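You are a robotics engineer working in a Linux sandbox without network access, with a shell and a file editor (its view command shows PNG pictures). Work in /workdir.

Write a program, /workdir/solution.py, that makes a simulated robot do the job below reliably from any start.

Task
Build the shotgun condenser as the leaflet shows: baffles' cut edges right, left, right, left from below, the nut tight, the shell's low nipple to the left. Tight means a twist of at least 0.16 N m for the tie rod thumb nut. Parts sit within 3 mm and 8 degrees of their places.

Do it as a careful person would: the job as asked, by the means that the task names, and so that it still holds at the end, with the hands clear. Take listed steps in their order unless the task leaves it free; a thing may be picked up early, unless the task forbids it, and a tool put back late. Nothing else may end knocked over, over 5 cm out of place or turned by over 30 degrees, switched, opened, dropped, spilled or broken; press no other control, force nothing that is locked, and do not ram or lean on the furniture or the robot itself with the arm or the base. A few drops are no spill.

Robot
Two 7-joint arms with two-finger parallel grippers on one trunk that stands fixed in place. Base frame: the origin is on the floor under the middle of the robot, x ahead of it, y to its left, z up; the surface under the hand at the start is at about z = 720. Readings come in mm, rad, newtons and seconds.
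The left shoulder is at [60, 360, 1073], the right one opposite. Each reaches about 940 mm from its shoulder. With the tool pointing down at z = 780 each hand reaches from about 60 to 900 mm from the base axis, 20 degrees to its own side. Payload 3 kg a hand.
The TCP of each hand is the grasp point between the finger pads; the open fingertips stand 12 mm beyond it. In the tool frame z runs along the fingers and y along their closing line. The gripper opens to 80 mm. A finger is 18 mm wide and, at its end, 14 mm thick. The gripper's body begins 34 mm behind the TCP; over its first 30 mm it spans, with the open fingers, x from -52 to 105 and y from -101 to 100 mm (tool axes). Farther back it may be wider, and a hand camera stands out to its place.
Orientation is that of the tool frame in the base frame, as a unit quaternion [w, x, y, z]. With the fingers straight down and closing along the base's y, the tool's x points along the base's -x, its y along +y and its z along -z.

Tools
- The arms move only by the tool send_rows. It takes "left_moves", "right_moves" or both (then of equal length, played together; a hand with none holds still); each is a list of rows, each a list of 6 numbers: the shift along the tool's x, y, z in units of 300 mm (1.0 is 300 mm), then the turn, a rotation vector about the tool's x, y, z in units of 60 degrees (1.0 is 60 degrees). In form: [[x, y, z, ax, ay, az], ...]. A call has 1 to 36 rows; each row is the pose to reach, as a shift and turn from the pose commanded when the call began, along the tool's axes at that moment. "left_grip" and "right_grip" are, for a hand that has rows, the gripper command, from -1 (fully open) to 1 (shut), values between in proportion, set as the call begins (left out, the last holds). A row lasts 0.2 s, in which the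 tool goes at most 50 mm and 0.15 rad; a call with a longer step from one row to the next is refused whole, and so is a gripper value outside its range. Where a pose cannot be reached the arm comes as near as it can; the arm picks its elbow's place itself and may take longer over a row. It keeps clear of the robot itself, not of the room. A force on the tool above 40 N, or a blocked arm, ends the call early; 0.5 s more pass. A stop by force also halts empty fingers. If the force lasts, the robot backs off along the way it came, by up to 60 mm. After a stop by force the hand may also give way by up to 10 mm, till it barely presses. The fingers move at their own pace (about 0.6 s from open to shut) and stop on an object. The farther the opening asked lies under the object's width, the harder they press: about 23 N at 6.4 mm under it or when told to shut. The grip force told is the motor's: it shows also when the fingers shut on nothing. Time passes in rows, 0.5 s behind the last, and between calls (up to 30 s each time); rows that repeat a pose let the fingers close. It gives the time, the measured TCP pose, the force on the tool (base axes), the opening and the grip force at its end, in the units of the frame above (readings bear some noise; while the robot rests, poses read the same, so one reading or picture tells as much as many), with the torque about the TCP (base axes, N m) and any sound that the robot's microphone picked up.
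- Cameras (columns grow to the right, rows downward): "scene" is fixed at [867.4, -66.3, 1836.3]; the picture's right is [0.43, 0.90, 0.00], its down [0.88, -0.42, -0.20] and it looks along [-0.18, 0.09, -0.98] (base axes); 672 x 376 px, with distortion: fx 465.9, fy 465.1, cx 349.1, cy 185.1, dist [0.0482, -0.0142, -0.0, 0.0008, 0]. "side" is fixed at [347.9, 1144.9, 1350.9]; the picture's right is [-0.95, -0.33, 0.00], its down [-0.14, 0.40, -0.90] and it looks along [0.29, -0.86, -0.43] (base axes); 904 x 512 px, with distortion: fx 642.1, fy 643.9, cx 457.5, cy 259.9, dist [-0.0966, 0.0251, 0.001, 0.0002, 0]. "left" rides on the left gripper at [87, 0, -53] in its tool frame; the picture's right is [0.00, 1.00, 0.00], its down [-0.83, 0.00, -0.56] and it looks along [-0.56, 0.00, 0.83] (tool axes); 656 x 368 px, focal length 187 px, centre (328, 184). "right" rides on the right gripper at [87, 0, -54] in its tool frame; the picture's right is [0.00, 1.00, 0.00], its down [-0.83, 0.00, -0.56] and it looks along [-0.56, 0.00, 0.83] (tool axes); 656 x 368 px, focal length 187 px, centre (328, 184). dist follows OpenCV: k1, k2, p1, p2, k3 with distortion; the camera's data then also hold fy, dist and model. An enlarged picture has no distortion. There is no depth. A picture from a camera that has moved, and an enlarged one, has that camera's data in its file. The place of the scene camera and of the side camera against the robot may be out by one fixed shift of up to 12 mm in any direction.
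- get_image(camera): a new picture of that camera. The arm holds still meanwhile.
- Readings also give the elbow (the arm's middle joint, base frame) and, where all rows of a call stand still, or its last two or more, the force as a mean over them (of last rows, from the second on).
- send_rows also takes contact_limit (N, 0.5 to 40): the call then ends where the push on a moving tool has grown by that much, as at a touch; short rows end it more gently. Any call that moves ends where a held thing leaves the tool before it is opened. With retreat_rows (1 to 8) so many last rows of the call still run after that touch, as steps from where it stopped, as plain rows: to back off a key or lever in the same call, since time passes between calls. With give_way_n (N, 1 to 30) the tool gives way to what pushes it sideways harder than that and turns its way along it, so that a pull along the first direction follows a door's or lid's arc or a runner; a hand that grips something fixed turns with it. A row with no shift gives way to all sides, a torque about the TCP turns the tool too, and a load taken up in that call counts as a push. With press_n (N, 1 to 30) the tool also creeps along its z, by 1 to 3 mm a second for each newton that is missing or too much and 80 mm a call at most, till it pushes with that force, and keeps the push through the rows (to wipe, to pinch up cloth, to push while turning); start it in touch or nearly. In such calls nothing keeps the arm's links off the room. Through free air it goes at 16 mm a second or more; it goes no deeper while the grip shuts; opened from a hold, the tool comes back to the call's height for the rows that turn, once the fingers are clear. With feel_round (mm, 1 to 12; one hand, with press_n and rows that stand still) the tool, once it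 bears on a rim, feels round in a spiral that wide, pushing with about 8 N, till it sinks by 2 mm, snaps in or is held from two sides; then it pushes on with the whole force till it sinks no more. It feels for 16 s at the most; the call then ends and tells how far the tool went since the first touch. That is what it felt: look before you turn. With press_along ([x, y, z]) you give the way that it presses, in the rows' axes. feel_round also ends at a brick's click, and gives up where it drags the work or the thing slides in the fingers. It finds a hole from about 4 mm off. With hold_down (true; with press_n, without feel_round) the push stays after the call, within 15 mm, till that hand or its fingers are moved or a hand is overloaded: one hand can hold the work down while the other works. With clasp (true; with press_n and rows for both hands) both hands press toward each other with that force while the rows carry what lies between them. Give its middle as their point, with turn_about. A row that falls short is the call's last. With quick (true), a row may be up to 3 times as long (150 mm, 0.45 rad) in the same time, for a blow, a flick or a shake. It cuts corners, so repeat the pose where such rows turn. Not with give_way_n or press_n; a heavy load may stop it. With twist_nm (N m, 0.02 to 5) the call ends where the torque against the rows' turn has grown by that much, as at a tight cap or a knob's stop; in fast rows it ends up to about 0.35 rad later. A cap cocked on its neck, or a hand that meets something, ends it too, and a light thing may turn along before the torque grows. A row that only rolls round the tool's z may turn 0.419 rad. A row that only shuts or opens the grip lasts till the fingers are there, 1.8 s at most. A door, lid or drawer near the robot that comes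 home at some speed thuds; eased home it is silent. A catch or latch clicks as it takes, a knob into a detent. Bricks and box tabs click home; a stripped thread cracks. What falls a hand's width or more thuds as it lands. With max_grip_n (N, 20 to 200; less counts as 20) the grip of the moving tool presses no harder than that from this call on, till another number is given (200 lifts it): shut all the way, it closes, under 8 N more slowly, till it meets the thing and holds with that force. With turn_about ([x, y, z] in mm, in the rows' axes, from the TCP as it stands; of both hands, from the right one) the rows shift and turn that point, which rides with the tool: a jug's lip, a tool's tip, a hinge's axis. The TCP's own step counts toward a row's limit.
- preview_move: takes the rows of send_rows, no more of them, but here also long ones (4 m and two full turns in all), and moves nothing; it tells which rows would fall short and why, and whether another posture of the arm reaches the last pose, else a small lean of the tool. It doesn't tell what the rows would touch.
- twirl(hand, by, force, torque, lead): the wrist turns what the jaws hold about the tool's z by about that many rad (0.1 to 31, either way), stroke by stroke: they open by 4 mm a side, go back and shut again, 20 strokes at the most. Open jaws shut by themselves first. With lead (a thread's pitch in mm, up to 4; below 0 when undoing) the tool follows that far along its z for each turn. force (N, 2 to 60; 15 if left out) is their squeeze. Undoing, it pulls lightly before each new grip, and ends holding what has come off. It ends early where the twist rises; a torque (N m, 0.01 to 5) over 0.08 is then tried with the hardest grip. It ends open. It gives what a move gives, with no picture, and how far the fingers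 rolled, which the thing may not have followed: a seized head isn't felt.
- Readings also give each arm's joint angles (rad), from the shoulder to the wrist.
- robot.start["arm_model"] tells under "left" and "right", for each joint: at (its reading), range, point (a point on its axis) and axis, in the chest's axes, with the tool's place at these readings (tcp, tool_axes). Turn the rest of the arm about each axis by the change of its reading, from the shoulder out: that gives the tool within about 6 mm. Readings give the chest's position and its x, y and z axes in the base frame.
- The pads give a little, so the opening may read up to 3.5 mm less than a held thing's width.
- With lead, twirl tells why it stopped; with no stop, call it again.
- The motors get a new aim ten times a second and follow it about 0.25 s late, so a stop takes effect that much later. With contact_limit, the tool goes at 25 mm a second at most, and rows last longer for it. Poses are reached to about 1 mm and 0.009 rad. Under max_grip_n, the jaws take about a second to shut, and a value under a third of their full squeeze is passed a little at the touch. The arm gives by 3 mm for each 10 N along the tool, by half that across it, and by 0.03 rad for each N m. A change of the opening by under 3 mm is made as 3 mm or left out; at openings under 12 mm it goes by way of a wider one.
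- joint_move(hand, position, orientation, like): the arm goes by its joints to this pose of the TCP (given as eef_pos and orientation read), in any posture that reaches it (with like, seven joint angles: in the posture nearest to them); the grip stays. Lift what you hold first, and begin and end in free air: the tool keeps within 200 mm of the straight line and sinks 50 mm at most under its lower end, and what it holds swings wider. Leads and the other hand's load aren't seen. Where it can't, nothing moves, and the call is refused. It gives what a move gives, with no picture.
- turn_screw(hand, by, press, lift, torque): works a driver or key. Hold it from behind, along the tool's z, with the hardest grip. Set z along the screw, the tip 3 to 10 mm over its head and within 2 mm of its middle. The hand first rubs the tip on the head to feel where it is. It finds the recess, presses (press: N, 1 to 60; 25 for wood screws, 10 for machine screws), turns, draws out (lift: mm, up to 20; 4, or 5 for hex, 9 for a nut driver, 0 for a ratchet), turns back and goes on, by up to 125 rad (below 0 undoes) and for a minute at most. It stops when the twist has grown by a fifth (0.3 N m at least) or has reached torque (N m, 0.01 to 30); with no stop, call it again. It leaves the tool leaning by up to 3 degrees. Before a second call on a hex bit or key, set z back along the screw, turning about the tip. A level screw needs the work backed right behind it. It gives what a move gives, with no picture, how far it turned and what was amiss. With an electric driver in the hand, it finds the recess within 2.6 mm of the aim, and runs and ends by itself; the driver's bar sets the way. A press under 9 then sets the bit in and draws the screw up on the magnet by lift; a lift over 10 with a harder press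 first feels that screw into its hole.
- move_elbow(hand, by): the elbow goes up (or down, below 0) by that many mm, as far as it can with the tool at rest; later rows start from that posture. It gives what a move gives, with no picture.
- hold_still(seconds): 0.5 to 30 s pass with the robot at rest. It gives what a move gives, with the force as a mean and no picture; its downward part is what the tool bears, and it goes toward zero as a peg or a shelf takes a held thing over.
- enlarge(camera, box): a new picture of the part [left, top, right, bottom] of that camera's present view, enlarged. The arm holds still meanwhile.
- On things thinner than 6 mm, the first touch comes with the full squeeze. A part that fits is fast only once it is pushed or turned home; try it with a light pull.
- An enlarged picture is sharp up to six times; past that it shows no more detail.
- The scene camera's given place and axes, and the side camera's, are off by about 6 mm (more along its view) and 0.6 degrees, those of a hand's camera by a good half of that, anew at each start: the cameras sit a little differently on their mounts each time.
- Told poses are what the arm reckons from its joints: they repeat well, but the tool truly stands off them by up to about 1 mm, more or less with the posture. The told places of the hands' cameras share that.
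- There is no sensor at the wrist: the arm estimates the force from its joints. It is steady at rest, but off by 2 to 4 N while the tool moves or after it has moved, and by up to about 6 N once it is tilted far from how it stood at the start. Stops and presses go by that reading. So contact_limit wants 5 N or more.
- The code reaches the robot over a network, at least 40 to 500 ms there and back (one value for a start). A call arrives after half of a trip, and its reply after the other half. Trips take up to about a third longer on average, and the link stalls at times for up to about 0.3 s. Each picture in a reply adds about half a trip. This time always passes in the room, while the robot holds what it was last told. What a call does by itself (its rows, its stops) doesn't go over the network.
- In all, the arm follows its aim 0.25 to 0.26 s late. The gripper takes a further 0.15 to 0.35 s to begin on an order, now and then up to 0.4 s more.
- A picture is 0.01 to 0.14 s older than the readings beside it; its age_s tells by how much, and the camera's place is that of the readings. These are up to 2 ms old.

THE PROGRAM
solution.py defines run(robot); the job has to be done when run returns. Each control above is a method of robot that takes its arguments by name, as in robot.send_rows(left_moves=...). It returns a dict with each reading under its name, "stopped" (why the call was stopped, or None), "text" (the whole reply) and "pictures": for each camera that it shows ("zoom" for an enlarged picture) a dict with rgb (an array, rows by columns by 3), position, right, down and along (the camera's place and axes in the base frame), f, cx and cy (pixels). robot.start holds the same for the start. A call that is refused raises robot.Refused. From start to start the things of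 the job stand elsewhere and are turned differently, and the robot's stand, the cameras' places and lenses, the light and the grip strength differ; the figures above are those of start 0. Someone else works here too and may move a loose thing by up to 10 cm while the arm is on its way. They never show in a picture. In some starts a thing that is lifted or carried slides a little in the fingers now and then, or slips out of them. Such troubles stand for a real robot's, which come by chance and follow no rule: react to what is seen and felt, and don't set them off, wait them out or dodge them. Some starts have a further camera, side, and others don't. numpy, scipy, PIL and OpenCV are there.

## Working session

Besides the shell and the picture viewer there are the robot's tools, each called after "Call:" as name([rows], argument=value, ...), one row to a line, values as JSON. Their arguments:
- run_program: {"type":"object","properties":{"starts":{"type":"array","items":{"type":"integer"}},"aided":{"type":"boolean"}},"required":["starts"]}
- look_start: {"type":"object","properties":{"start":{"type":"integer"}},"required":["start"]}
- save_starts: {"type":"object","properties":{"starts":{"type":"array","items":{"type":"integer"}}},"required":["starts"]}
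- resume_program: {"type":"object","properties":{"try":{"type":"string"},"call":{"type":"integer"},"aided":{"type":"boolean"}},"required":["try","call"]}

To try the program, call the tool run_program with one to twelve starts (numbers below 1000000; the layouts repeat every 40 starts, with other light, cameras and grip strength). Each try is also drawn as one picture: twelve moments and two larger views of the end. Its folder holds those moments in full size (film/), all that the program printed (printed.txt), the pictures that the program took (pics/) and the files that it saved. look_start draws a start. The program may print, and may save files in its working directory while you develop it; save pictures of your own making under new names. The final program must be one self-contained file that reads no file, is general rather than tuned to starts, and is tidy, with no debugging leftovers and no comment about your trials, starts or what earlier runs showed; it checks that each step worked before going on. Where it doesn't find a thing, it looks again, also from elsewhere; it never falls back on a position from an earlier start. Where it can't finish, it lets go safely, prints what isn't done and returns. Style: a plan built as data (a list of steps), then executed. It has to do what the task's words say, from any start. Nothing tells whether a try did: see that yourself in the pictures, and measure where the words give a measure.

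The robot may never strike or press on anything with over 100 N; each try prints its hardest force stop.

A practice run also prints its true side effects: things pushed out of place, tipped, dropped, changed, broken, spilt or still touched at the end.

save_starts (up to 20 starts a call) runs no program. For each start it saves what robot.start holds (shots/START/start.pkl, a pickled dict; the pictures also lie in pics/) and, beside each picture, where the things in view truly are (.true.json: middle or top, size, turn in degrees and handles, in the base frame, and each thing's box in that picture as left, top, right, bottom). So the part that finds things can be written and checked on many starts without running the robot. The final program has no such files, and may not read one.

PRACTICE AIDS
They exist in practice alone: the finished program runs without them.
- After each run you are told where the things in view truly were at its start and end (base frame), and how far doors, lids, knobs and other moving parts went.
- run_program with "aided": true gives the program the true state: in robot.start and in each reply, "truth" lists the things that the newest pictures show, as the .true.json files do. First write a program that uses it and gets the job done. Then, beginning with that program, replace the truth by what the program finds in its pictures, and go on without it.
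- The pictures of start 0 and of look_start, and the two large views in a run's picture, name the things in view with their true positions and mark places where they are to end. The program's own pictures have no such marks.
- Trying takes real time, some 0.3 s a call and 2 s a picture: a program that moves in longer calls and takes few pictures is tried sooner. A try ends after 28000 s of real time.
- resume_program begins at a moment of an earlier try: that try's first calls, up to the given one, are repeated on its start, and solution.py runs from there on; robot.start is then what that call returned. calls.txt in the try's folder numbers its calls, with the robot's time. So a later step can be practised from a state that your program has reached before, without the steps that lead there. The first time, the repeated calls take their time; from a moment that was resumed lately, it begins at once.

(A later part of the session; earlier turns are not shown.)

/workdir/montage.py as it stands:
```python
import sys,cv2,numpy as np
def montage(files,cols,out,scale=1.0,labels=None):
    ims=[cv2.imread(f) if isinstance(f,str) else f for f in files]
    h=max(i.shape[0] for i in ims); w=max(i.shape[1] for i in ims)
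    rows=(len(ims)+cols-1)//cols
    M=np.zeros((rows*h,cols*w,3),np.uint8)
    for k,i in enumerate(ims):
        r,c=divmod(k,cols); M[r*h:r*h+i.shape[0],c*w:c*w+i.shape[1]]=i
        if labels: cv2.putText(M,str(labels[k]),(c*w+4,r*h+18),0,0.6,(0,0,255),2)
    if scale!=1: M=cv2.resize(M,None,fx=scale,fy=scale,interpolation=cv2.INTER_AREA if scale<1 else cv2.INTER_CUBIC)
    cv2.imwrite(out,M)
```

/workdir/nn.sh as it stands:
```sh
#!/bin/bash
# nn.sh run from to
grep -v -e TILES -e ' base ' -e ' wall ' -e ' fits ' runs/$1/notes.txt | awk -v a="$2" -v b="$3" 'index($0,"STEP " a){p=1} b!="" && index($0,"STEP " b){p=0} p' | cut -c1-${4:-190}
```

```bash
cd /workdir && ./nn.sh 019_start2 "tube 4" "hands" 220 | head -220
```

```text
 679.5 c330 p212 STEP tube 4
 693.6 c332 p213 confirm tube 0.36 [-60.3 67.9 6.2 -31.0 86.1 31.0] -> [-64.5 70.7 6.2 -37.9 84.1 37.9]
 699.7 c334 p214 confirm tube 0.68 [-60.3 67.9 6.2 -31.0 86.1 31.0] -> [-60.6 68.0 6.2 -31.0 86.1 31.0]
 699.7 c334 p214 MISHAP no hold on the tube is to be had
 706.4 c337 p215 confirm tube -0.01 [80.0 180.0 0.0 0.0 0.0 0.0] -> [82.3 180.5 0.0 0.0 0.0 0.0]
 706.4 c338 p216 confirm tube 0.07 [80.0 240.0 0.0 0.0 0.0 0.0] -> [78.4 236.7 6.0 0.0 0.0 0.0]
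 706.4 c340 p218 leads tube [0] [(0.73, [-16, -5, 100]), (0.73, [5, 15, 100]), (0.66, [4, -5, 100]), (0.51, [-95, 172, 52]), (0.47, [-35, 157, 52]), (0.45, [-104, 212, 52]), (0.44, [-36, 194, 52]), (0.41, [-19, 194, 52])
 706.4 c341 p219 confirm tube 0.61 [-16.1 -5.4 48.0 0.0 -0.0 -0.0] -> [-15.8 -4.5 48.0 0.0 -0.0 0.0]
 706.4 c342 p220 confirm tube 0.6 [4.7 15.3 48.0 0.0 -0.0 0.0] -> [4.3 15.8 48.0 0.0 -0.0 -0.0]
 706.4 c343 p221 confirm tube 0.57 [4.5 -5.2 48.0 0.0 -0.0 0.0] -> [4.8 -5.0 48.0 -0.0 0.0 -0.0]
 706.4 c344 p222 confirm tube 0.4 [-94.6 171.9 0.0 0.0 -0.0 -0.0] -> [-94.5 172.2 0.0 0.0 -0.0 0.0]
 706.4 c345 p223 confirm tube 0.39 [-34.8 157.3 0.0 -0.0 0.0 -0.0] -> [-34.5 157.6 0.0 0.0 -0.0 0.0]
 706.4 c346 p224 confirm tube 0.3 [-104.4 211.8 0.0 0.0 0.0 0.0] -> [-104.1 212.1 0.0 0.0 0.0 -0.0]
 706.4 c347 p225 confirm tube 0.21 [-35.5 193.7 0.0 -0.0 -0.0 -0.0] -> [-35.4 193.7 0.0 -0.0 -0.0 -0.0]
 706.4 c348 p226 confirm tube 0.28 [-19.3 193.6 0.0 0.0 0.0 0.0] -> [-19.1 193.7 0.0 0.0 0.0 -0.0]
 706.4 c348 p226 leads tube [90] [(0.51, [-27, 102, 6]), (0.44, [-32, 107, 6])]
 706.4 c349 p227 confirm tube 0.42 [-71.5 76.0 6.2 -23.9 87.7 23.9] -> [-64.1 70.5 6.2 -37.0 84.4 37.0]
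 706.4 c350 p228 confirm tube 0.4 [-70.5 72.3 6.2 -32.7 85.6 32.7] -> [-21.9 98.6 -1.1 -1.6 -4.0 0.0]
 737.3 c352 p229 confirm baffle 0.68 [2.1 137.4 6.0 -0.0 -0.0 0.5] -> [0.3 135.0 12.0 -0.0 -0.0 0.4]
 737.3 c353 p230 confirm baffle 0.95 [-0.2 215.0 12.0 0.0 0.0 -179.9] -> [0.2 215.0 12.0 0.0 0.0 -179.9]
 737.3 c354 p231 confirm spacer 0.93 [-91.0 196.8 0.0 0.0 -0.0 0.0] -> [-90.9 196.8 0.0 0.0 -0.0 0.0]
 737.3 c355 p232 confirm spacer 0.94 [-10.0 177.0 0.0 -0.0 -0.0 0.0] -> [-9.9 177.0 0.0 -0.0 -0.0 0.0]
 737.3 c355 p232 REVIEW moved []
 749.1 c357 p233 confirm tube 0.08 [80.0 180.0 0.0 0.0 0.0 0.0] -> [74.5 182.1 0.0 -0.0 -0.0 0.0]
 749.1 c358 p234 confirm tube 0.08 [80.0 240.0 0.0 0.0 0.0 0.0] -> [77.5 243.3 6.0 0.0 0.0 -0.0]
 749.1 c360 p236 leads tube [0] []
 749.1 c360 p236 leads tube [90] [(0.45, [-19, 107, 6]), (0.42, [-20, 108, 6])]
 749.1 c361 p237 confirm tube 0.37 [-61.5 77.9 6.2 -26.9 87.1 26.9] -> [-62.0 78.7 6.2 -25.9 87.3 25.9]
 749.1 c362 p238 confirm tube 0.31 [-62.9 79.6 6.2 -26.6 87.1 26.6] -> [-63.1 80.4 6.2 -24.1 87.6 24.1]
 765.3 c364 p239 confirm tube 0.05 [80.0 180.0 0.0 0.0 0.0 0.0] -> [76.6 182.5 0.0 0.0 0.0 -0.0]
 765.3 c365 p240 confirm tube 0.06 [80.0 240.0 0.0 0.0 0.0 0.0] -> [75.0 241.3 6.0 0.0 -0.0 -0.0]
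 765.3 c366 p241 confirm tube 0.0 [80.0 300.0 0.0 0.0 0.0 0.0] -> [80.2 302.7 0.0 -0.0 0.0 0.0]
 765.3 c367 p242 confirm tube 0.06 [80.0 360.0 0.0 0.0 0.0 0.0] -> [71.5 357.6 6.0 0.0 0.0 0.0]
 765.3 c371 p246 leads tube [0] [(0.66, [-19, 2, 100]), (0.64, [-112, 242, 52]), (0.59, [-103, 202, 52]), (0.53, [2, 22, 100]), (0.53, [2, 22, 100]), (0.42, [-27, 224, 52])]
 765.3 c372 p247 confirm tube 0.5 [-18.7 1.7 48.0 0.0 -0.0 0.0] -> [-17.6 1.3 48.0 0.0 -0.0 -0.0]
 765.3 c373 p248 confirm tube 0.47 [-112.3 241.8 0.0 0.0 0.0 0.0] -> [-112.1 241.9 0.0 0.0 0.0 0.0]
 765.3 c374 p249 confirm tube 0.49 [-102.5 201.9 0.0 0.0 -0.0 0.0] -> [-102.4 202.0 0.0 -0.0 -0.0 -0.0]
 765.3 c375 p250 confirm tube 0.47 [1.8 22.2 48.0 0.0 -0.0 0.0] -> [3.1 22.1 48.0 0.0 -0.0 -0.0]
 765.3 c376 p251 confirm tube 0.47 [1.8 22.2 48.0 0.0 -0.0 0.0] -> [3.0 22.2 48.0 0.0 -0.0 -0.0]
 765.3 c377 p252 confirm tube 0.45 [-26.9 224.0 0.0 0.0 0.0 0.0] -> [-24.5 226.4 -1.8 1.5 -0.9 -0.0]
 765.3 c377 p252 leads tube [90] [(0.51, [-24, 96, 6]), (0.43, [133, -84, 6]), (0.39, [133, -71, 6]), (0.38, [133, -80, 6]), (0.38, [60, 471, -6])]
 765.3 c378 p253 confirm tube 0.34 [-65.8 66.6 6.2 -27.5 86.9 27.5] -> [-63.6 65.5 6.2 -29.8 86.4 29.8]
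 765.3 c379 p254 confirm tube 0.35 [133.0 -135.8 6.2 -69.0 69.4 69.0] -> [133.8 -133.3 6.2 -69.4 69.2 69.4]
 765.3 c380 p255 confirm tube 0.35 [133.2 -122.3 6.2 -69.1 69.4 69.1] -> [133.9 -134.7 6.2 -69.5 69.2 69.5]
 765.3 c381 p256 confirm tube 0.35 [133.1 -131.3 6.2 -69.1 69.4 69.1] -> [133.6 -146.5 6.2 -69.3 69.3 69.3]
 765.3 c382 p257 confirm tube 0.23 [58.4 419.6 -5.8 -67.8 70.2 67.8] -> [68.7 419.9 -5.8 -69.1 69.4 69.1]
 813.8 c384 p258 confirm tube 0.09 [80.0 180.0 0.0 0.0 0.0 0.0] -> [80.5 181.6 0.0 0.0 0.0 0.0]
 813.8 c385 p259 confirm tube 0.07 [80.0 240.0 0.0 0.0 0.0 0.0] -> [80.7 242.3 0.0 0.0 0.0 -0.0]
 813.8 c387 p261 leads tube [0] [(0.61, [0, -21, 100]), (0.61, [0, -21, 100])]
 813.8 c388 p262 confirm tube 0.74 [0.0 -21.0 48.0 -0.0 -0.0 -0.0] -> [-6.2 -24.5 47.0 -3.2 4.1 0.0]
 813.8 c389 p263 confirm tube 0.7 [0.0 -21.0 48.0 -0.0 -0.0 -0.0] -> [-6.2 -24.4 47.3 -3.0 3.9 0.0]
 813.8 c389 p263 leads tube [90] [(0.63, [-20, 115, 6]), (0.62, [-21, 115, 6]), (0.5, [-30, 89, 18]), (0.47, [-27, 90, 22]), (0.47, [-27, 90, 22]), (0.46, [135, 176, 6]), (0.41, [146, 187, -6]), (0.41, [-17, 110, 6])]
 813.8 c390 p264 confirm tube 0.57 [-60.0 82.3 6.2 -30.9 86.1 30.9] -> [-59.7 82.0 6.2 -31.9 85.8 31.9]
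 813.8 c391 p265 confirm tube 0.56 [-59.8 81.7 6.2 -31.8 85.9 31.8] -> [-59.7 82.0 6.2 -32.0 85.8 32.0]
 813.8 c392 p266 confirm tube 0.86 [-71.2 58.7 18.2 -28.6 86.7 28.6] -> [-63.5 72.3 20.1 -28.0 88.0 34.9]
 813.8 c393 p267 confirm tube 0.34 [-68.1 59.5 22.2 -28.6 86.7 28.6] -> [-68.2 59.5 22.2 -28.3 86.7 28.3]
 813.8 c394 p268 confirm tube 0.46 [-68.1 59.5 22.2 -28.6 86.7 28.6] -> [-63.1 73.3 18.2 -24.8 87.5 24.8]
 813.8 c395 p269 confirm tube 0.22 [130.7 124.5 6.2 -65.9 71.4 65.9] -> [141.3 136.0 -5.8 -65.4 71.7 65.4]
 813.8 c396 p270 confirm tube 0.34 [140.9 135.7 -5.8 -65.2 71.8 65.2] -> [133.0 122.1 6.2 -69.2 69.3 69.2]
 813.8 c397 p271 confirm tube 0.64 [-60.1 81.4 6.2 -26.7 87.1 26.7] -> [-67.9 68.3 20.8 -22.8 86.7 38.6]
 849.3 c399 p272 confirm tube 0.62 [-63.5 72.3 20.1 -28.0 88.0 34.9] -> [-64.7 71.0 20.1 -28.3 87.9 35.2]
 855.6 c401 p273 confirm tube 0.7 [-63.5 72.3 20.1 -28.0 88.0 34.9] -> [-64.5 70.2 21.3 -28.4 84.8 36.9]
 855.6 c401 p273 choose 95.01 left [-64.5 70.2 21.3 -28.4 84.8 36.9] pick [42.00 -42.00 0.00] hold [-6.70 0.60 103.70] 45 open 24.7 drop [-60.00 45.00 -0.00] [-11.00 11.00 42.00] seat 0
 871.1 c403 p274 confirm tube 0.53 [-64.5 70.2 21.3 -28.4 84.8 36.9] -> [-66.0 70.5 21.3 -27.3 85.0 35.8]
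 871.1 c403 p274 MISHAP the tube is no longer where it was
 880.2 c406 p275 confirm tube 0.09 [80.0 180.0 0.0 0.0 0.0 0.0] -> [70.8 178.7 0.0 -0.0 -0.0 0.0]
 880.2 c407 p276 confirm tube 0.01 [80.0 240.0 0.0 0.0 0.0 0.0] -> [81.7 240.7 0.0 0.0 0.0 0.0]
 880.2 c409 p278 leads tube [0] [(0.71, [4, 15, 100]), (0.68, [-17, -5, 100]), (0.58, [4, -4, 100]), (0.51, [-106, 213, 52]), (0.49, [-96, 173, 52]), (0.46, [-37, 158, 52]), (0.42, [-20, 194, 52]), (0.42, [-38, 195, 52])
 880.2 c410 p279 confirm tube 0.84 [4.2 15.4 48.0 -0.0 -0.0 0.0] -> [6.8 14.5 39.1 1.2 1.2 -0.0]
 880.2 c411 p280 confirm tube 0.6 [-16.6 -5.3 48.0 0.0 -0.0 0.0] -> [4.7 -4.0 44.5 1.4 0.5 0.0]
 880.2 c412 p281 confirm tube 0.56 [3.8 -3.7 48.0 0.0 -0.0 0.0] -> [4.3 -4.2 48.0 0.0 -0.0 -0.0]
 880.2 c413 p282 confirm tube 0.3 [-106.1 212.8 0.0 -0.0 0.0 0.0] -> [-105.8 213.1 0.0 0.0 0.0 -0.0]
 880.2 c414 p283 confirm tube 0.37 [-96.4 173.0 0.0 0.0 0.0 0.0] -> [-96.2 173.2 0.0 0.0 0.0 0.0]
 880.2 c415 p284 confirm tube 0.4 [-36.5 158.3 0.0 -0.0 -0.0 0.0] -> [-36.2 158.5 0.0 0.0 0.0 0.0]
 880.2 c416 p285 confirm tube 0.26 [-20.5 194.3 0.0 -0.0 -0.0 0.0] -> [-20.9 194.7 0.0 -0.0 -0.0 -0.0]
 880.2 c417 p286 confirm tube 0.27 [-37.5 195.0 0.0 0.0 0.0 -0.0] -> [-37.1 194.7 0.0 0.0 -0.0 -0.0]
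 880.2 c417 p286 leads tube [90] [(0.48, [-24, 102, 6]), (np.float64(0.45), [-32, 107, 6]), (0.39, [-37, 97, 6])]
 880.2 c418 p287 confirm tube 0.42 [-69.0 76.6 6.2 -22.8 87.9 22.8] -> [-59.8 65.6 6.2 -35.5 84.8 35.5]
 880.2 c419 p288 confirm tube 0.33 [-69.7 71.7 6.2 -33.3 85.5 33.3] -> [-71.6 72.8 6.2 -31.6 85.9 31.6]
 880.2 c420 p289 confirm tube 0.51 [-80.4 69.9 6.2 -25.0 87.4 25.0] -> [-62.0 67.7 6.2 -33.2 85.5 33.2]
 911.9 c422 p290 confirm baffle 0.7 [0.3 135.0 12.0 -0.0 -0.0 0.4] -> [0.3 135.2 12.0 -0.0 -0.0 0.4]
 911.9 c423 p291 confirm baffle 0.96 [0.2 215.0 12.0 0.0 0.0 -179.9] -> [0.0 215.3 12.0 0.0 0.0 -179.9]
 911.9 c424 p292 confirm spacer 0.92 [-90.9 196.8 0.0 0.0 -0.0 0.0] -> [-90.9 197.1 0.0 0.0 -0.0 0.0]
 911.9 c425 p293 confirm spacer 0.93 [-9.9 177.0 0.0 -0.0 -0.0 0.0] -> [-9.9 177.3 0.0 0.0 -0.0 0.0]
 911.9 c425 p293 REVIEW moved []
 922.6 c427 p294 confirm tube 0.04 [80.0 180.0 0.0 0.0 0.0 0.0] -> [81.0 179.7 0.0 -0.0 -0.0 -0.0]
 922.6 c428 p295 confirm tube -0.0 [80.0 240.0 0.0 0.0 0.0 0.0] -> [78.9 238.1 0.0 -0.0 0.0 0.0]
 922.6 c430 p297 leads tube [0] []
 922.6 c430 p297 leads tube [90] [(0.48, [-27, 102, 6]), (0.45, [-19, 107, 6]), (0.42, [-21, 99, 6]), (0.4, [-9, 93, 12])]
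 922.6 c431 p298 confirm tube 0.39 [-70.9 74.8 6.2 -24.8 87.5 24.8] -> [-70.9 74.9 6.2 -24.6 87.5 24.6]
 922.6 c432 p299 confirm tube 0.37 [-62.3 79.7 6.2 -25.1 87.4 25.1] -> [-63.0 78.3 6.2 -25.1 87.4 25.1]
 922.6 c433 p300 confirm tube 0.33 [-67.3 77.5 6.2 -19.7 88.4 19.7] -> [-68.0 77.8 6.2 -19.6 88.4 19.6]
 922.6 c434 p301 confirm tube 0.46 [-60.7 93.1 12.2 0.0 90.0 -0.0] -> [-49.7 56.3 12.2 -43.6 82.1 43.6]
 944.0 c436 p302 confirm tube 0.1 [80.0 180.0 0.0 0.0 0.0 0.0] -> [75.9 182.8 0.0 -0.0 -0.0 -0.0]
 944.0 c437 p303 confirm tube 0.08 [80.0 240.0 0.0 0.0 0.0 0.0] -> [69.8 241.0 0.0 -0.0 0.0 -0.0]
 944.0 c438 p304 confirm tube 0.06 [80.0 300.0 0.0 0.0 0.0 0.0] -> [75.8 300.5 0.0 0.0 0.0 -0.0]
 944.0 c439 p305 confirm tube 0.02 [80.0 360.0 0.0 0.0 0.0 0.0] -> [79.0 357.1 0.0 -0.0 0.0 -0.0]
 944.0 c443 p309 leads tube [0] [(0.97, [-108, 246, 50]), (0.64, [-19, 2, 100]), (0.64, [-19, 2, 100]), (0.6, [-102, 202, 52]), (0.55, [3, 23, 100]), (0.55, [3, 23, 100]), (0.44, [-27, 224, 52]), (0.43, [-42, 188, 52])]
 944.0 c444 p310 confirm tube 0.78 [-104.8 249.7 -0.7 4.4 -3.9 -0.1] -> [-104.8 250.2 0.6 4.4 -3.9 0.1]
 944.0 c445 p311 confirm tube 0.52 [-18.5 1.7 48.0 0.0 -0.0 -0.0] -> [-18.0 1.1 48.0 0.0 -0.0 0.0]
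 944.0 c446 p312 confirm tube 0.52 [-18.5 1.7 48.0 0.0 -0.0 -0.0] -> [-18.0 1.1 48.0 0.0 -0.0 -0.0]
 944.0 c447 p313 confirm tube 0.78 [-102.4 201.9 0.0 -0.0 0.0 -0.0] -> [-91.9 197.2 -2.7 -2.7 -5.4 -0.0]
 944.0 c448 p314 confirm tube 0.51 [2.9 23.1 48.0 0.0 -0.0 0.0] -> [3.1 22.4 48.0 0.0 -0.0 -0.0]
 944.0 c449 p315 confirm tube 0.51 [2.9 23.1 48.0 0.0 -0.0 0.0] -> [3.2 22.3 48.0 0.0 -0.0 -0.0]
 944.0 c450 p316 confirm tube 0.45 [-26.8 224.2 0.0 -0.0 0.0 0.0] -> [-24.2 226.3 -2.0 1.3 -0.9 -0.0]
 944.0 c451 p317 confirm tube 0.36 [-42.3 187.5 0.0 0.0 -0.0 0.0] -> [-42.1 187.5 0.0 -0.0 -0.0 -0.0]
 944.0 c451 p317 leads tube [90] [(0.55, [-25, 99, 6]), (0.39, [133, -83, 6]), (np.float64(0.39), [-22, 93, 18]), (0.39, [-15, 112, 6])]
 944.0 c452 p318 confirm tube 0.35 [-71.0 75.0 6.2 -21.6 88.1 21.6] -> [-70.5 75.1 6.2 -21.8 88.1 21.8]
 944.0 c453 p319 confirm tube 0.35 [133.5 -134.9 6.2 -69.5 69.1 69.5] -> [134.2 -132.9 6.2 -69.5 69.2 69.5]
 944.0 c454 p320 confirm tube 0.26 [-69.1 73.6 18.2 -17.7 88.7 17.7] -> [-68.2 74.3 18.2 -17.7 88.7 17.7]
 944.0 c455 p321 confirm tube 0.31 [-57.8 83.4 6.2 -26.9 87.1 26.9] -> [-57.2 79.7 6.2 -28.6 86.7 28.6]
 990.2 c457 p322 confirm tube 0.15 [-104.8 250.2 0.6 4.4 -3.9 0.1] -> [-110.3 248.6 0.6 3.9 -4.5 -15.5]
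 994.5 c459 p323 confirm tube 0.15 [-104.8 250.2 0.6 4.4 -3.9 0.1] -> [-107.7 250.2 0.6 3.9 -4.5 -15.9]
 998.8 c461 p324 confirm tube 0.06 [80.0 180.0 0.0 0.0 0.0 0.0] -> [81.0 184.1 0.0 -0.0 0.0 0.0]
 998.8 c462 p325 confirm tube 0.1 [80.0 240.0 0.0 0.0 0.0 0.0] -> [80.7 244.4 0.0 -0.0 0.0 -0.0]
 998.8 c464 p327 leads tube [0] [(0.68, [-1, -20, 100])]
 998.8 c465 p328 confirm tube 0.68 [-0.5 -19.5 48.0 -0.0 -0.0 0.0] -> [-0.1 -19.1 48.0 -0.0 -0.0 -0.0]
 998.8 c465 p328 leads tube [90] [(0.56, [-20, 115, 6]), (0.55, [-30, 88, 18]), (0.54, [-31, 88, 18]), (0.48, [-16, 108, 6]), (0.42, [-24, 94, 22]), (np.float64(0.42), [-21, 100, 6]), (0.41, [-172, 224, 6]), (0.41, [-172
 998.8 c466 p329 confirm tube 0.56 [-59.3 81.7 6.2 -31.8 85.9 31.8] -> [-59.2 82.1 6.2 -31.8 85.9 31.8]
 998.8 c467 p330 confirm tube 0.49 [-71.4 57.1 18.2 -29.2 86.5 29.2] -> [-63.6 67.7 22.2 -31.3 86.0 31.3]
 998.8 c468 p331 confirm tube 0.41 [-71.6 57.2 18.2 -29.1 86.6 29.1] -> [-69.9 57.2 18.2 -29.3 86.5 29.3]
 998.8 c469 p332 confirm tube 0.4 [-59.9 81.3 6.2 -24.4 87.6 24.4] -> [-64.6 60.0 22.2 -29.0 86.6 29.0]
 998.8 c470 p333 confirm tube 0.85 [-64.8 61.9 22.2 -29.9 86.4 29.9] -> [-64.4 70.5 22.6 -31.6 86.6 31.3]
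 998.8 c471 p334 confirm tube 0.34 [-63.2 70.6 6.2 -27.7 86.9 27.7] -> [-74.7 62.1 22.2 -31.3 86.0 31.3]
 998.8 c472 p335 confirm tube 0.28 [-172.3 173.0 6.2 -69.3 69.2 69.3] -> [-171.8 174.1 6.2 -69.3 69.2 69.3]
 998.8 c473 p336 confirm tube 0.29 [-172.3 173.0 6.2 -69.3 69.3 69.3] -> [-171.8 175.5 6.2 -69.3 69.2 69.3]
1033.9 c475 p337 confirm tube 0.65 [-64.4 70.5 22.6 -31.6 86.6 31.3] -> [-65.3 71.2 22.6 -31.8 86.5 31.5]
1033.9 c475 p337 choose 131.57 left [-65.3 71.2 22.6 -31.8 86.5 31.5] pick [-139.00 -44.00 15.00] hold [-8.10 -2.20 105.40] 45 open 24.7 drop [-60.00 45.00 0.00] [-11.00 11.00 42.00] seat 0
1048.0 c477 p338 confirm tube 0.63 [-65.3 71.2 22.6 -31.8 86.5 31.5] -> [-64.8 70.0 22.6 -31.9 86.5 31.6]
1055.1 c479 p338 gap 11.4 40.6
1055.1 c479 p338 convey [144, 147, 147, 147, 147, 147, 147, 147, 148, 152, 164, 171, 173, 174, 178, 263, 271, 271, 271]
1060.8 c481 p338 INJECT row 14 of 28
1060.8 c481 p338 MISHAP injected drop
1060.8 c481 p338 AT [-30.00 80.00 108.00] low 70
1068.3 c485 p339 confirm tube 0.11 [80.0 180.0 0.0 0.0 0.0 0.0] -> [70.1 177.4 0.0 -0.0 -0.0 -0.0]
1068.3 c487 p341 leads tube [0] [(0.72, [-16, -6, 100]), (0.71, [4, 14, 100]), (0.71, [5, -6, 100]), (0.49, [-97, 167, 52]), (0.46, [-37, 152, 52]), (0.44, [-107, 207, 52]), (0.39, [-38, 189, 52])]
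1068.3 c488 p342 confirm tube 0.85 [-16.1 -6.0 48.0 -0.0 -0.0 0.0] -> [-15.1 -6.4 39.3 1.8 1.4 0.0]
1068.3 c489 p343 confirm tube 0.81 [4.2 14.3 48.0 0.0 -0.0 0.0] -> [6.0 14.3 39.6 1.2 1.5 0.0]
1068.3 c490 p344 confirm tube 0.55 [4.7 -5.8 48.0 0.0 -0.0 -0.0] -> [4.3 -5.3 48.0 0.0 -0.0 0.0]
1068.3 c491 p345 confirm tube 0.39 [-97.2 167.1 0.0 0.0 0.0 0.0] -> [-96.9 167.3 0.0 0.0 0.0 -0.0]
1068.3 c492 p346 confirm tube 0.37 [-37.2 152.5 0.0 0.0 0.0 0.0] -> [-37.0 152.6 0.0 0.0 0.0 -0.0]
1068.3 c493 p347 confirm tube 0.29 [-106.7 207.1 0.0 -0.0 -0.0 -0.0] -> [-106.6 207.3 0.0 0.0 -0.0 0.0]
1068.3 c494 p348 confirm tube 0.19 [-38.1 188.9 0.0 -0.0 -0.0 -0.0] -> [-37.7 188.9 0.0 -0.0 -0.0 0.0]
1068.3 c494 p348 leads tube [90] [(0.6, [-34, 77, 22]), (0.56, [-35, 77, 22]), (0.55, [-35, 77, 22]), (0.54, [-35, 77, 22]), (0.54, [-35, 77, 22]), (0.54, [-35, 77, 22]), (0.44, [-22, 89, 18])]
1068.3 c495 p349 confirm tube 0.69 [-61.9 33.3 22.2 -45.0 81.6 45.0] -> [-61.8 33.4 22.2 -44.9 81.6 44.9]
1068.3 c496 p350 confirm tube 0.66 [-62.1 33.0 22.2 -45.0 81.6 45.0] -> [-61.8 33.5 22.2 -44.9 81.6 44.9]
1068.3 c497 p351 confirm tube 0.74 [-62.1 33.0 22.2 -45.1 81.6 45.1] -> [-62.4 33.8 25.7 -45.6 83.5 44.0]
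1068.3 c498 p352 confirm tube 0.67 [-62.1 33.0 22.2 -45.1 81.6 45.1] -> [-61.8 33.5 22.2 -44.9 81.6 44.9]
1068.3 c499 p353 confirm tube 0.69 [-62.1 33.0 22.2 -45.1 81.6 45.1] -> [-61.7 33.5 22.2 -44.9 81.6 44.9]
1068.3 c500 p354 confirm tube 0.66 [-62.1 33.0 22.2 -45.1 81.6 45.1] -> [-61.7 33.4 22.2 -44.9 81.6 44.9]
1068.3 c501 p355 confirm tube 0.65 [-56.5 50.6 18.2 -37.7 84.2 37.7] -> [-61.8 33.5 22.2 -44.9 81.6 44.9]
1110.4 c503 p356 confirm tube 0.66 [-62.4 33.8 25.7 -45.6 83.5 44.0] -> [-61.9 33.6 22.2 -44.9 81.7 44.9]
1110.4 c503 p356 choose 104.67 left [-61.9 33.6 22.2 -44.9 81.7 44.9] pick [58.00 -45.00 -0.00] hold [-10.60 -0.00 99.80] 45 open 24.7 drop [-60.00 45.00 0.00] [-11.00 11.00 42.00] seat 0
1122.7 c505 p357 confirm tube 0.58 [-61.9 33.6 22.2 -44.9 81.7 44.9] -> [-62.5 33.3 22.2 -45.0 81.6 45.0]
1122.7 c505 p357 MISHAP the tube is no longer where it was
1131.8 c508 p358 confirm tube 0.08 [80.0 180.0 0.0 0.0 0.0 0.0] -> [76.5 176.3 6.0 -0.0 -0.0 -0.0]
1131.8 c510 p360 leads tube [0] [(0.76, [4, 14, 100]), (0.7, [-16, -6, 100]), (0.51, [-98, 166, 52]), (0.47, [4, -7, 100]), (0.44, [-108, 206, 52]), (0.43, [-38, 151, 52])]
1131.8 c511 p361 confirm tube 0.69 [4.1 13.9 48.0 -0.0 0.0 -0.0] -> [3.9 -6.4 48.0 0.0 -0.0 -0.0]
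1131.8 c512 p362 confirm tube 0.76 [-16.3 -6.2 48.0 0.0 -0.0 0.0] -> [-16.5 -5.9 48.0 0.0 -0.0 -0.0]
1131.8 c513 p363 confirm tube 0.39 [-98.4 165.7 0.0 0.0 0.0 0.0] -> [-98.1 165.9 0.0 0.0 0.0 -0.0]
1131.8 c514 p364 confirm tube 0.75 [3.7 -6.8 48.0 -0.0 0.0 0.0] -> [3.7 -6.3 48.0 -0.0 0.0 -0.0]
1131.8 c515 p365 confirm tube 0.27 [-107.9 205.6 0.0 -0.0 -0.0 0.0] -> [-107.9 205.8 0.0 0.0 0.0 0.0]
1131.8 c516 p366 confirm tube 0.39 [-38.3 151.0 0.0 -0.0 -0.0 0.0] -> [-38.2 151.3 0.0 0.0 -0.0 0.0]
1131.8 c516 p366 leads tube [90] [(0.62, [-34, 77, 22]), (0.62, [-34, 77, 22]), (0.62, [-34, 77, 22]), (0.62, [-34, 77, 22]), (0.54, [-33, 76, 22]), (0.54, [-35, 76, 22]), (0.53, [-35, 76, 22]), (0.53, [-35, 76, 22])]
1131.8 c517 p367 confirm tube 0.72 [-61.9 33.1 22.2 -45.0 81.6 45.0] -> [-61.8 33.3 22.2 -44.9 81.6 44.9]
1131.8 c518 p368 confirm tube 0.75 [-61.9 33.1 22.2 -45.0 81.6 45.0] -> [-62.1 33.5 24.2 -45.2 82.6 44.4]
1131.8 c519 p369 confirm tube 0.71 [-61.9 33.1 22.2 -45.0 81.6 45.0] -> [-61.8 33.3 22.2 -44.9 81.6 44.9]
1131.8 c520 p370 confirm tube 0.71 [-61.8 33.1 22.2 -45.0 81.6 45.0] -> [-61.7 33.3 22.2 -44.9 81.6 44.9]
1131.8 c521 p371 confirm tube 0.68 [-58.3 31.0 22.2 -47.0 80.8 47.0] -> [-61.8 33.4 22.2 -44.9 81.6 44.9]
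1131.8 c522 p372 confirm tube 0.68 [-62.1 32.9 22.2 -45.0 81.6 45.0] -> [-61.8 33.3 22.2 -44.9 81.6 44.9]
1131.8 c523 p373 confirm tube 0.69 [-62.1 32.9 22.2 -44.9 81.6 44.9] -> [-61.8 33.3 22.2 -44.9 81.6 44.9]
1131.8 c524 p374 confirm tube 0.75 [-62.1 32.9 22.2 -44.9 81.6 44.9] -> [-62.1 33.6 24.4 -45.3 82.7 44.4]
1175.8 c526 p375 confirm tube 0.54 [-16.5 -5.9 48.0 0.0 -0.0 -0.0] -> [-4.2 7.1 48.0 0.0 0.0 0.0]
1181.9 c528 p376 confirm tube 0.35 [-16.5 -5.9 48.0 0.0 -0.0 -0.0] -> [-13.2 0.4 48.0 0.0 -0.0 -0.0]
1188.0 c530 p377 confirm tube 0.74 [3.7 -6.3 48.0 -0.0 0.0 -0.0] -> [-8.9 3.9 44.8 -2.5 6.4 -0.0]
1188.0 c530 p377 choose 118.64 left [-8.9 3.9 44.8 -2.5 6.4 -0.0] pick [-9.00 -6.00 -3.00] hold [-5.40 0.80 106.50] 0 open 24.7 drop [-45.00 -0.00 0.00] [-11.00 11.00 36.00] seat 0
1225.2 c533 p377 gap 4.6 41.1
1227.5 c534 p377 TOLD send_rows ['stopped in row 6 (left hand): the force on the tool passed its limit at 40 N (the readings are from after the stop); the commanded pose is now the mea']
1227.5 c534 p377 STOP send_rows stopped in row 6 (left hand): the force on the tool passed its limit a
1227.5 c534 p377 MISHAP stopped in row 6 (left hand): the force on the tool passed its limit at 40 N (the readings are from after the stop); the commanded pose is now the measured one
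1227.5 c534 p377 AT [-6.00 5.00 104.00] low 52
1230.5 c536 p377 TOLD send_rows ['stopped in row 6 (left hand): the held thing left the tool; the commanded pose is now the measured one']
1230.5 c536 p377 STOP send_rows stopped in row 6 (left hand): the held thing left the tool; the comman
1230.5 c536 p377 MISHAP stopped in row 6 (left hand): the held thing left the tool; the commanded pose is now the measured one
1230.5 c536 p377 AT [-7.00 8.00 151.00] low 99
1234.1 c541 p379 leads tube [0] [(0.85, [-16, -6, 97]), (0.85, [-16, -6, 97]), (0.79, [5, 15, 100]), (0.78, [5, 15, 100]), (0.74, [2, 14, 99]), (0.73, [5, 15, 100]), (0.68, [-15, 94, 52]), (0.67, [-16, 94, 52])]
1234.1 c542 p380 confirm tube 0.89 [5.0 14.7 48.0 -0.0 -0.0 -0.0] -> [4.5 14.7 39.4 -0.4 2.4 0.0]
1234.1 c543 p381 confirm tube 0.91 [5.0 14.7 48.0 -0.0 -0.0 -0.0] -> [4.5 14.7 39.4 -0.4 2.4 -0.0]
1234.1 c544 p382 confirm tube 0.74 [0.6 12.3 47.5 -1.5 2.0 -0.0] -> [19.1 16.5 25.0 0.5 -1.9 -22.6]
1234.1 c545 p383 confirm tube 0.37 [-15.5 93.9 0.0 -0.0 0.0 -0.0] -> [-15.2 94.3 0.0 0.0 0.0 -0.0]
1234.1 c546 p384 confirm tube 0.4 [-15.5 94.0 0.0 -0.0 0.0 0.0] -> [-57.0 35.8 18.2 -48.2 80.3 48.2]
1234.1 c546 p384 leads tube [90] [(0.61, [-35, 79, 22]), (0.6, [-35, 79, 22]), (0.6, [-35, 79, 22]), (0.52, [-37, 80, 22]), (0.51, [-35, 79, 22]), (0.51, [-36, 79, 22]), (0.5, [-32, 77, 22]), (0.5, [-32, 77, 22])]
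1234.1 c547 p385 confirm tube 0.66 [-63.2 35.5 22.2 -44.3 81.9 44.3] -> [-63.0 36.3 22.2 -44.4 81.8 44.4]
1234.1 c548 p386 confirm tube 0.64 [-63.3 35.5 22.2 -44.3 81.9 44.3] -> [-63.0 36.3 22.2 -44.4 81.8 44.4]
1234.1 c549 p387 confirm tube 0.65 [-63.3 35.5 22.2 -44.3 81.9 44.3] -> [-63.0 36.3 22.2 -44.4 81.8 44.4]
1234.1 c550 p388 confirm tube 0.51 [-62.8 35.4 22.2 -46.3 81.1 46.3] -> [-61.2 35.1 22.2 -44.1 82.0 44.1]
1234.1 c551 p389 confirm tube 0.67 [-58.9 33.1 22.2 -48.6 80.1 48.6] -> [-62.9 36.3 22.2 -44.4 81.8 44.4]
1234.1 c552 p390 confirm tube 0.66 [-59.4 33.5 22.2 -48.5 80.2 48.5] -> [-62.8 36.4 20.3 -44.0 81.0 44.7]
1234.1 c553 p391 confirm tube 0.66 [-64.3 36.6 22.2 -39.9 83.4 39.9] -> [-63.0 36.2 22.2 -44.4 81.8 44.4]
1234.1 c554 p392 confirm tube 0.66 [-64.3 36.6 22.2 -39.9 83.4 39.9] -> [-63.0 36.2 22.2 -44.4 81.8 44.4]
1284.4 c556 p393 confirm tube 0.77 [19.1 16.5 25.0 0.5 -1.9 -22.6] -> [24.8 19.1 22.2 0.6 -1.9 -17.4]
1284.4 c556 p393 choose 15.38 left [24.8 19.1 22.2 0.6 -1.9 -17.4] pick [-137.00 -2.00 1.00] hold [1.50 2.60 101.00] 0 open 24.7 drop [-45.00 -0.00 0.00] [-11.00 11.00 36.00] seat 0
1293.0 c558 p394 confirm tube 0.22 [24.8 19.1 22.2 0.6 -1.9 -17.4] -> [23.7 9.4 22.0 0.0 0.0 0.0]
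1293.0 c558 p394 MISHAP the tube is no longer where it was
1302.1 c562 p396 leads tube [0] [(0.75, [6, 15, 100]), (0.75, [6, 15, 100]), (0.68, [5, -7, 98]), (0.63, [-8, 97, 52]), (0.54, [-13, -7, 100]), (0.44, [-13, 16, 100]), (0.39, [-83, 150, 52])]
1302.1 c563 p397 confirm tube 0.7 [3.8 -9.6 46.3 -2.6 1.4 -0.1] -> [4.7 -5.4 39.4 0.3 2.6 -0.0]
1302.1 c564 p398 confirm tube 0.39 [-8.0 96.8 0.0 0.0 0.0 0.0] -> [-7.7 96.9 0.0 0.0 0.0 -0.0]
1302.1 c565 p399 confirm tube 0.69 [-13.2 15.9 48.0 -0.0 0.0 -0.0] -> [3.4 -5.5 39.6 0.2 3.3 -0.0]
1302.1 c566 p400 confirm tube 0.27 [-83.3 150.5 0.0 0.0 -0.0 -0.0] -> [-83.1 150.7 0.0 0.0 -0.0 0.0]
1302.1 c566 p400 leads tube [90] [(0.63, [-35, 79, 22]), (0.63, [-35, 79, 22]), (0.61, [-34, 78, 22]), (0.61, [-34, 78, 22]), (0.51, [-31, 77, 22]), (0.49, [-32, 77, 22]), (0.43, [-23, 90, 18]), (0.41, [7, 39, 28])]
1302.1 c567 p401 confirm tube 0.69 [-63.1 35.7 22.2 -44.5 81.8 44.5] -> [-63.1 36.2 22.2 -44.4 81.8 44.4]
1302.1 c568 p402 confirm tube 0.7 [-63.1 35.7 22.2 -44.5 81.8 44.5] -> [-63.2 36.3 22.2 -44.4 81.8 44.4]
1302.1 c569 p403 confirm tube 0.69 [-60.3 34.0 22.2 -46.1 81.2 46.1] -> [-63.1 36.2 22.2 -44.4 81.8 44.4]
1302.1 c570 p404 confirm tube 0.69 [-60.2 33.9 22.2 -46.1 81.2 46.1] -> [-63.1 36.3 22.2 -44.4 81.8 44.4]
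1302.1 c571 p405 confirm tube 0.6 [-61.4 34.7 22.2 -42.4 82.6 42.4] -> [-62.1 35.5 22.2 -45.0 81.6 45.0]
1302.1 c572 p406 confirm tube 0.68 [-63.8 36.3 22.2 -40.2 83.3 40.2] -> [-63.1 36.2 22.2 -44.4 81.8 44.4]
1302.1 c573 p407 confirm tube 0.63 [-60.4 54.0 18.2 -34.4 85.1 34.4] -> [-9.4 95.7 -1.5 -0.9 1.1 0.0]
1302.1 c574 p408 confirm tube 0.34 [50.1 11.4 28.2 -108.8 31.7 108.8] -> [53.0 9.6 28.2 -108.6 32.1 108.6]
1347.1 c576 p409 confirm tube 0.66 [-63.2 36.3 22.2 -44.4 81.8 44.4] -> [-63.7 36.6 22.2 -44.3 81.9 44.3]
1347.1 c576 p409 choose 104.63 left [-63.7 36.6 22.2 -44.3 81.9 44.3] pick [57.00 -45.00 -0.00] hold [-10.60 0.00 99.80] 45 open 24.7 drop [-60.00 45.00 0.00] [-11.00 11.00 42.00] seat 0
```

```bash
cd /workdir && cat t28.py dev.py t37.py t31.py | head -150; python3 t28.py 019/2:273 019/2:274 019/2:338 019/2:356 019/2:357 019/2:279
```

```text
from dev import *
import re
KINDS={k.name:k for k in (TUBE,SPACER,BAFFLE,SHEET,NUT,SHELL,CONE)}
def pose_of(v): return shift(*v[:3])@turn(v[3:],1.0)
def confirms(d):
    out={}
    for l in open(d+'/notes.txt'):
        m=re.match(r'\s*[\d.]+ c\d+ p(\d+) confirm ([a-z ]+) ([-\d.]+) \[(.*?)\] -> \[(.*?)\]',l)
        if m: out[int(m[1])]=(m[2],float(m[3]),pose_of(np.array(m[4].split(),float)),pose_of(np.array(m[5].split(),float)))
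    return out
if __name__=='__main__':
    ims=[];lab=[]
    for a in sys.argv[1:]:
        s,k=a.split(':'); k=int(k); d='runs/'+s.replace('/','_start'); r=Run(d); c=confirms(d).get(k); im=r.img(k).copy()
        if c: overlay(im,r.view(k),KINDS[c[0]].body,c[3],(0,255,0))
        ims.append(im); lab.append(f'{a} '+(f'{c[0]} {c[1]}' if c else ''))
    montage(ims,3,'v/a.png',0.7,lab)
import glob,json,pickle,time,sys
import numpy as np, cv2
from montage import montage
exec(''.join(open(p).read()+'\n' for p in sorted(glob.glob('src/[0-9]*.py'))))
np.set_printoptions(precision=2,suppress=True,linewidth=170)
def show(p): return np.r_[p[:3, 3], rotation_of(p)].round(1)
def note(*a): pass
class Run:
    def __init__(s,d):
        s.d=d if d.startswith('runs') else sorted(glob.glob(f'runs/*_start{d}'))[-1]
        s.log=pickle.load(open(s.d+'/log.pkl','rb')); s.files=sorted(glob.glob(s.d+'/pics/*_zoom.png'),key=lambda f:int(f.split('/')[-1].split('_')[0]))
    def span(s,k):
        a=sum(l.get('count',1) for l in s.log[:k]); return s.files[a:a+s.log[k].get('count',1)]
    def pic(s,k):
        F=s.span(k); p=json.load(open(F[-1][:-3]+'json')); p['cy']=json.load(open(F[0][:-3]+'json'))['cy']; p['rgb']=s.img(k)[:,:,::-1].copy(); return p
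    def view(s,k):
        l=s.log[k]; return View(s.pic(k),l['station'],l['mount'],Solids(l['blockers']))
    def img(s,k): return pieced([cv2.imread(f) for f in s.span(k)]).clip(0,255).astype(np.uint8)
def overlay(im,v,shape,pose,col=(255,0,0),k=1):
    for p in v.outline(shape,pose)[1]:
        if abs(p).max()<4000: cv2.circle(im,(int((p[0]+.5)*k*8-4),int((p[1]+.5)*k*8-4)),7,col,-1,cv2.LINE_AA,3)
    return im
"""re-run identified on recorded confirm cases"""
from t30 import *
if __name__=='__main__':
    out=[]; todo=[]
    for d in sorted(glob.glob('runs/01[45]_start*')):
        r,L=labelled(d); seen=set(); real=[(c[0],Part(KINDS[c[0]],c[3]).middle) for c,ok in L.values() if ok]
        for k,(c,ok) in L.items():
            key=(c[0],tuple((c[2][:3,3]/10).round()),round(c[1],1))
            if c[1]<(0.55 if c[0]=='tube' else 0.45) or c[1]>0.86 or key in seen or k>=len(r.log) or (ok and c[1]>0.8 and k%4): continue
            seen.add(key); todo.append((d,r,k,c,ok,real))
    print(len(todo))
    for d,r,k,c,ok,real in todo[int(sys.argv[1])::2]:
        try: v=r.view(k)
        except Exception: continue
        s,p=identified(v,Part(KINDS[c[0]],c[2])); now=any(n==c[0] and np.linalg.norm(q-p.middle)<7 for n,q in real)
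        out.append((d,k,c[0],bool(p.lies),now,c[1],s,0,ok,p.pose))
    pickle.dump(out,open(f'ev{sys.argv[1]}.pkl','wb'))
import pickle,numpy as np
o=pickle.load(open('ev0.pkl','rb'))+pickle.load(open('ev1.pkl','rb')); B=[-1,.3,.4,.45,.5,.55,.6,.65,.7,.75,.8,.9,1.01]
print(B)
for key in sorted({(c[2],c[3],c[4]) for c in o}):
    s=np.array([c[5:8] for c in o if (c[2],c[3],c[4])==key]); print('%-28s'%str(key),np.histogram(s[:,0],B)[0],np.histogram(s[:,1]*(s[:,2]>-4),B)[0])
```

View /workdir/v/a.png

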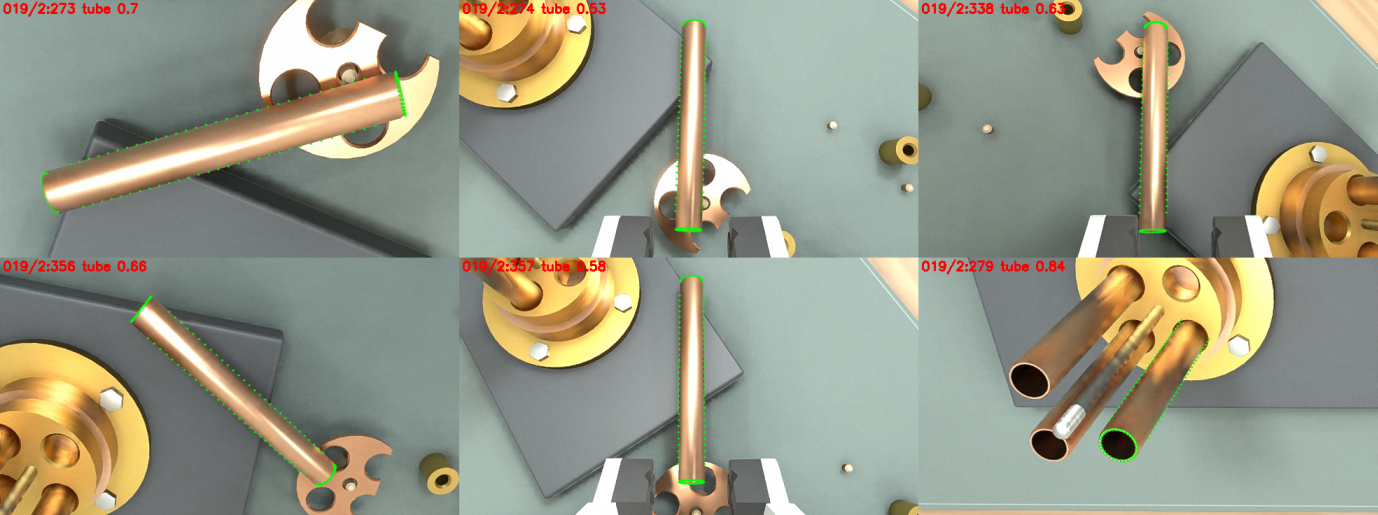

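```bash
cd /workdir && cat t30.py t38.py t39.py ed.py t46.py t29.py; ls runs | tr '\n' ' '; df -h . | tail -1
```

```text
"""label confirm cases and score them with the present evidence"""
from t29 import *
NAMES={'brass spacer':'spacer','condenser shell':'shell','brass tube sheet':'tube sheet','cut baffle':'baffle','vapour tube':'tube','inlet cone':'cone'}
def labelled(d):
    s=int(d.split('start')[1]); r=Run(d); C=confirms(d); st=r.log[-1]['station']; real=[]
    for t in truth(s):
        if t['name'] in NAMES: real.append((NAMES[t['name']],apply(inverse(st),t['centre'])))
    last=None
    for l in open(d+'/notes.txt'):
        m=re.match(r'\s*[\d.]+ c\d+ p(\d+) (confirm|gap) ([\d.]*)',l)
        if m and m[2]=='confirm': last=int(m[1])
        if m and m[2]=='gap' and last in C and float(m[3])>5: real.append((C[last][0],Part(KINDS[C[last][0]],C[last][3]).middle))
    for k,c in C.items():
        if c[1]>=0.87: real.append((c[0],Part(KINDS[c[0]],c[3]).middle))
    return r,{k:(c,any(n==c[0] and np.linalg.norm(p-Part(KINDS[n],c[3]).middle)<7 for n,p in real)) for k,c in C.items()}
if __name__=='__main__':
    out=[]
    for d in sorted(glob.glob('runs/01[45]_start*'))[int(sys.argv[1])::2]:
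        r,L=labelled(d); seen=set()
        for k,(c,real) in L.items():
            key=(c[0],tuple((c[3][:3,3]/4).round()),round(c[1],1))
            if c[1]<0.45 or key in seen or k>=len(r.log): continue
            seen.add(key); p=Part(KINDS[c[0]],c[3])
            try: v=r.view(k)
            except Exception: continue
            out.append((d,k,c[0],p.lies,real,c[1],evidence(v,p),GROUND.solids.distance(p.cloud)))
    pickle.dump(out,open(f'ev{sys.argv[1]}.pkl','wb'))
import pickle
o=pickle.load(open('/workdir/ev0.pkl','rb'))+pickle.load(open('/workdir/ev1.pkl','rb'))
f=lambda c:f"{c[0][5:].replace('_start','/')}:{c[1]}({c[2][:3]}{'L' if c[3] else ''} {c[5]}>{c[6]:.2f})"
sure=lambda c:{'spacer':.66,'shell':.5}.get(c[2],.62)
print('real lost',*[f(c) for c in o if c[8] and (c[6]<sure(c) or not c[4])])
print('ghost kept',*[f(c) for c in o if not c[4] and c[6]>=sure(c) and c[2]!='thumb nut'])
from t28 import *
o=pickle.load(open('ev0.pkl','rb'))+pickle.load(open('ev1.pkl','rb')); ims=[];lab=[]
for a in sys.argv[1:]:
    s,k=a.split(':'); k=int(k); d='runs/'+s.replace('/','_start'); r=Run(d); c=[c for c in o if c[0]==d and c[1]==k][0]; im=r.img(k).copy()
    overlay(im,r.view(k),KINDS[c[2]].body,c[9],(0,255,0)); ims.append(im); lab.append(f'{a} {c[2]} {c[6]:.2f} '+str(Part(KINDS[c[2]],c[9]).middle.round().astype(int)))
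montage(ims,4,'v/a.png',0.54,lab)
def sub(path, old, new, count=1):
    path='src/'+path if not path.startswith('src/') else path
    t=open(path).read()
    assert old in t, (path, old)
    open(path,'w').write(t.replace(old,new,count))
def between(path, a, b, new):
    path='src/'+path if not path.startswith('src/') else path
    t=open(path).read()
    i=t.index(a); j=t.index(b,i) if b else len(t)
    open(path,'w').write(t[:i]+new+t[j:])
from dev import *
import types
class R: pass
st=pickle.load(open('shots/7/start.pkl','rb'))
r=R(); r.start=st; r.Refused=Exception
S=pickle.load(open('runs/016_start7/states.pkl','rb'))
KINDS={k.name:k for k in (TUBE,SPACER,BAFFLE,SHEET,NUT,SHELL,CONE)}
plan=build_plan()
for c,s in S.items():
    step=[p for p in plan if p.name==s['step']][0]
    if step.kind is None or step.name in('tube 2','tube 3','spacer 4','baffle 4, cut edge left'): continue
    job=Job(r,plan)
    for k,h in s['hands'].items():
        job.hands[k].set_station(h['station']); job.hands[k].mount=h['mount']
    job.loose=[Part(KINDS[n],p) for n,p in s['loose']]; job.built=[Part(KINDS[n],p) for n,p in s['built']]
    t=time.time()
    import builtins; builtins.note_choice=lambda *a:None
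    part,carry=job.choose(job.known(step.kind),step.seat,step.side)
    job.hand=carry.hand; job.carry=carry; job.loose.remove(part); job.hand.aim=job.hand.station@carry.pick
    b=job.lane(carry.drop.tool)
    print(step.name,round(time.time()-t,1),part.middle.round(),tool_angles(carry.pick).round(),tool_angles(carry.drop.tool).round(),carry.hold[:3,3].round(1),[ (p[:2,3].round(),tool_angles(p).round()[0]) for p in b])
from t28 import *
def truth(s):
    out={}
    for f in glob.glob(f'shots/{s%40}/pics/*.true.json'):
        for t in json.load(open(f))['things']: out[(t['name'],tuple(t['centre']))]=t
    return list(out.values())
if __name__=='__main__':
    for s in range(30):
        T=truth(s); b=[t for t in T if 'base' in t['name']]
        if s==0: print({t['name'] for t in T})
        c=np.array(b[0]['centre'][:2]+[732]) if b else 0
        print(s,[(t['name'][:6],(np.array(t['centre'])-c).astype(int).tolist(),t['tilt']) for t in T if t['tilt']>5 and 'leaf' not in t['name']])
003_start1 004_start1 005_start1 006_start1 007_start1 008_start1 009_start16 009_start19 009_start23 009_start4 010_start2 010_start3 011_start0 011_start2 011_start3 012_start0 012_start1 012_start10 012_start16 012_start17 012_start19 012_start21 012_start23 012_start4 012_start5 012_start6 012_start7 013_start0 013_start1 013_start10 013_start16 013_start2 013_start23 013_start3 013_start4 013_start5 013_start6 013_start7 013_start8 014_start11 014_start12 014_start13 014_start14 014_start2 014_start3 014_start56 014_start57 014_start6 014_start7 014_start8 014_start9 015_start0 015_start1 015_start10 015_start14 015_start16 015_start2 015_start23 015_start3 015_start4 015_start6 015_start7 015_start8 016_start10 016_start15 016_start18 016_start2 016_start20 016_start22 016_start24 016_start25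 016_start26 016_start27 016_start4 016_start7 017_start4 018_start4 019_start13 019_start2 019_start28 019_start29 019_start41 019_start43 019_start45 019_start51 019_start52 019_start59 019_start7 019_start9 /dev/vda        252G  9.4G   72G  12% /
```

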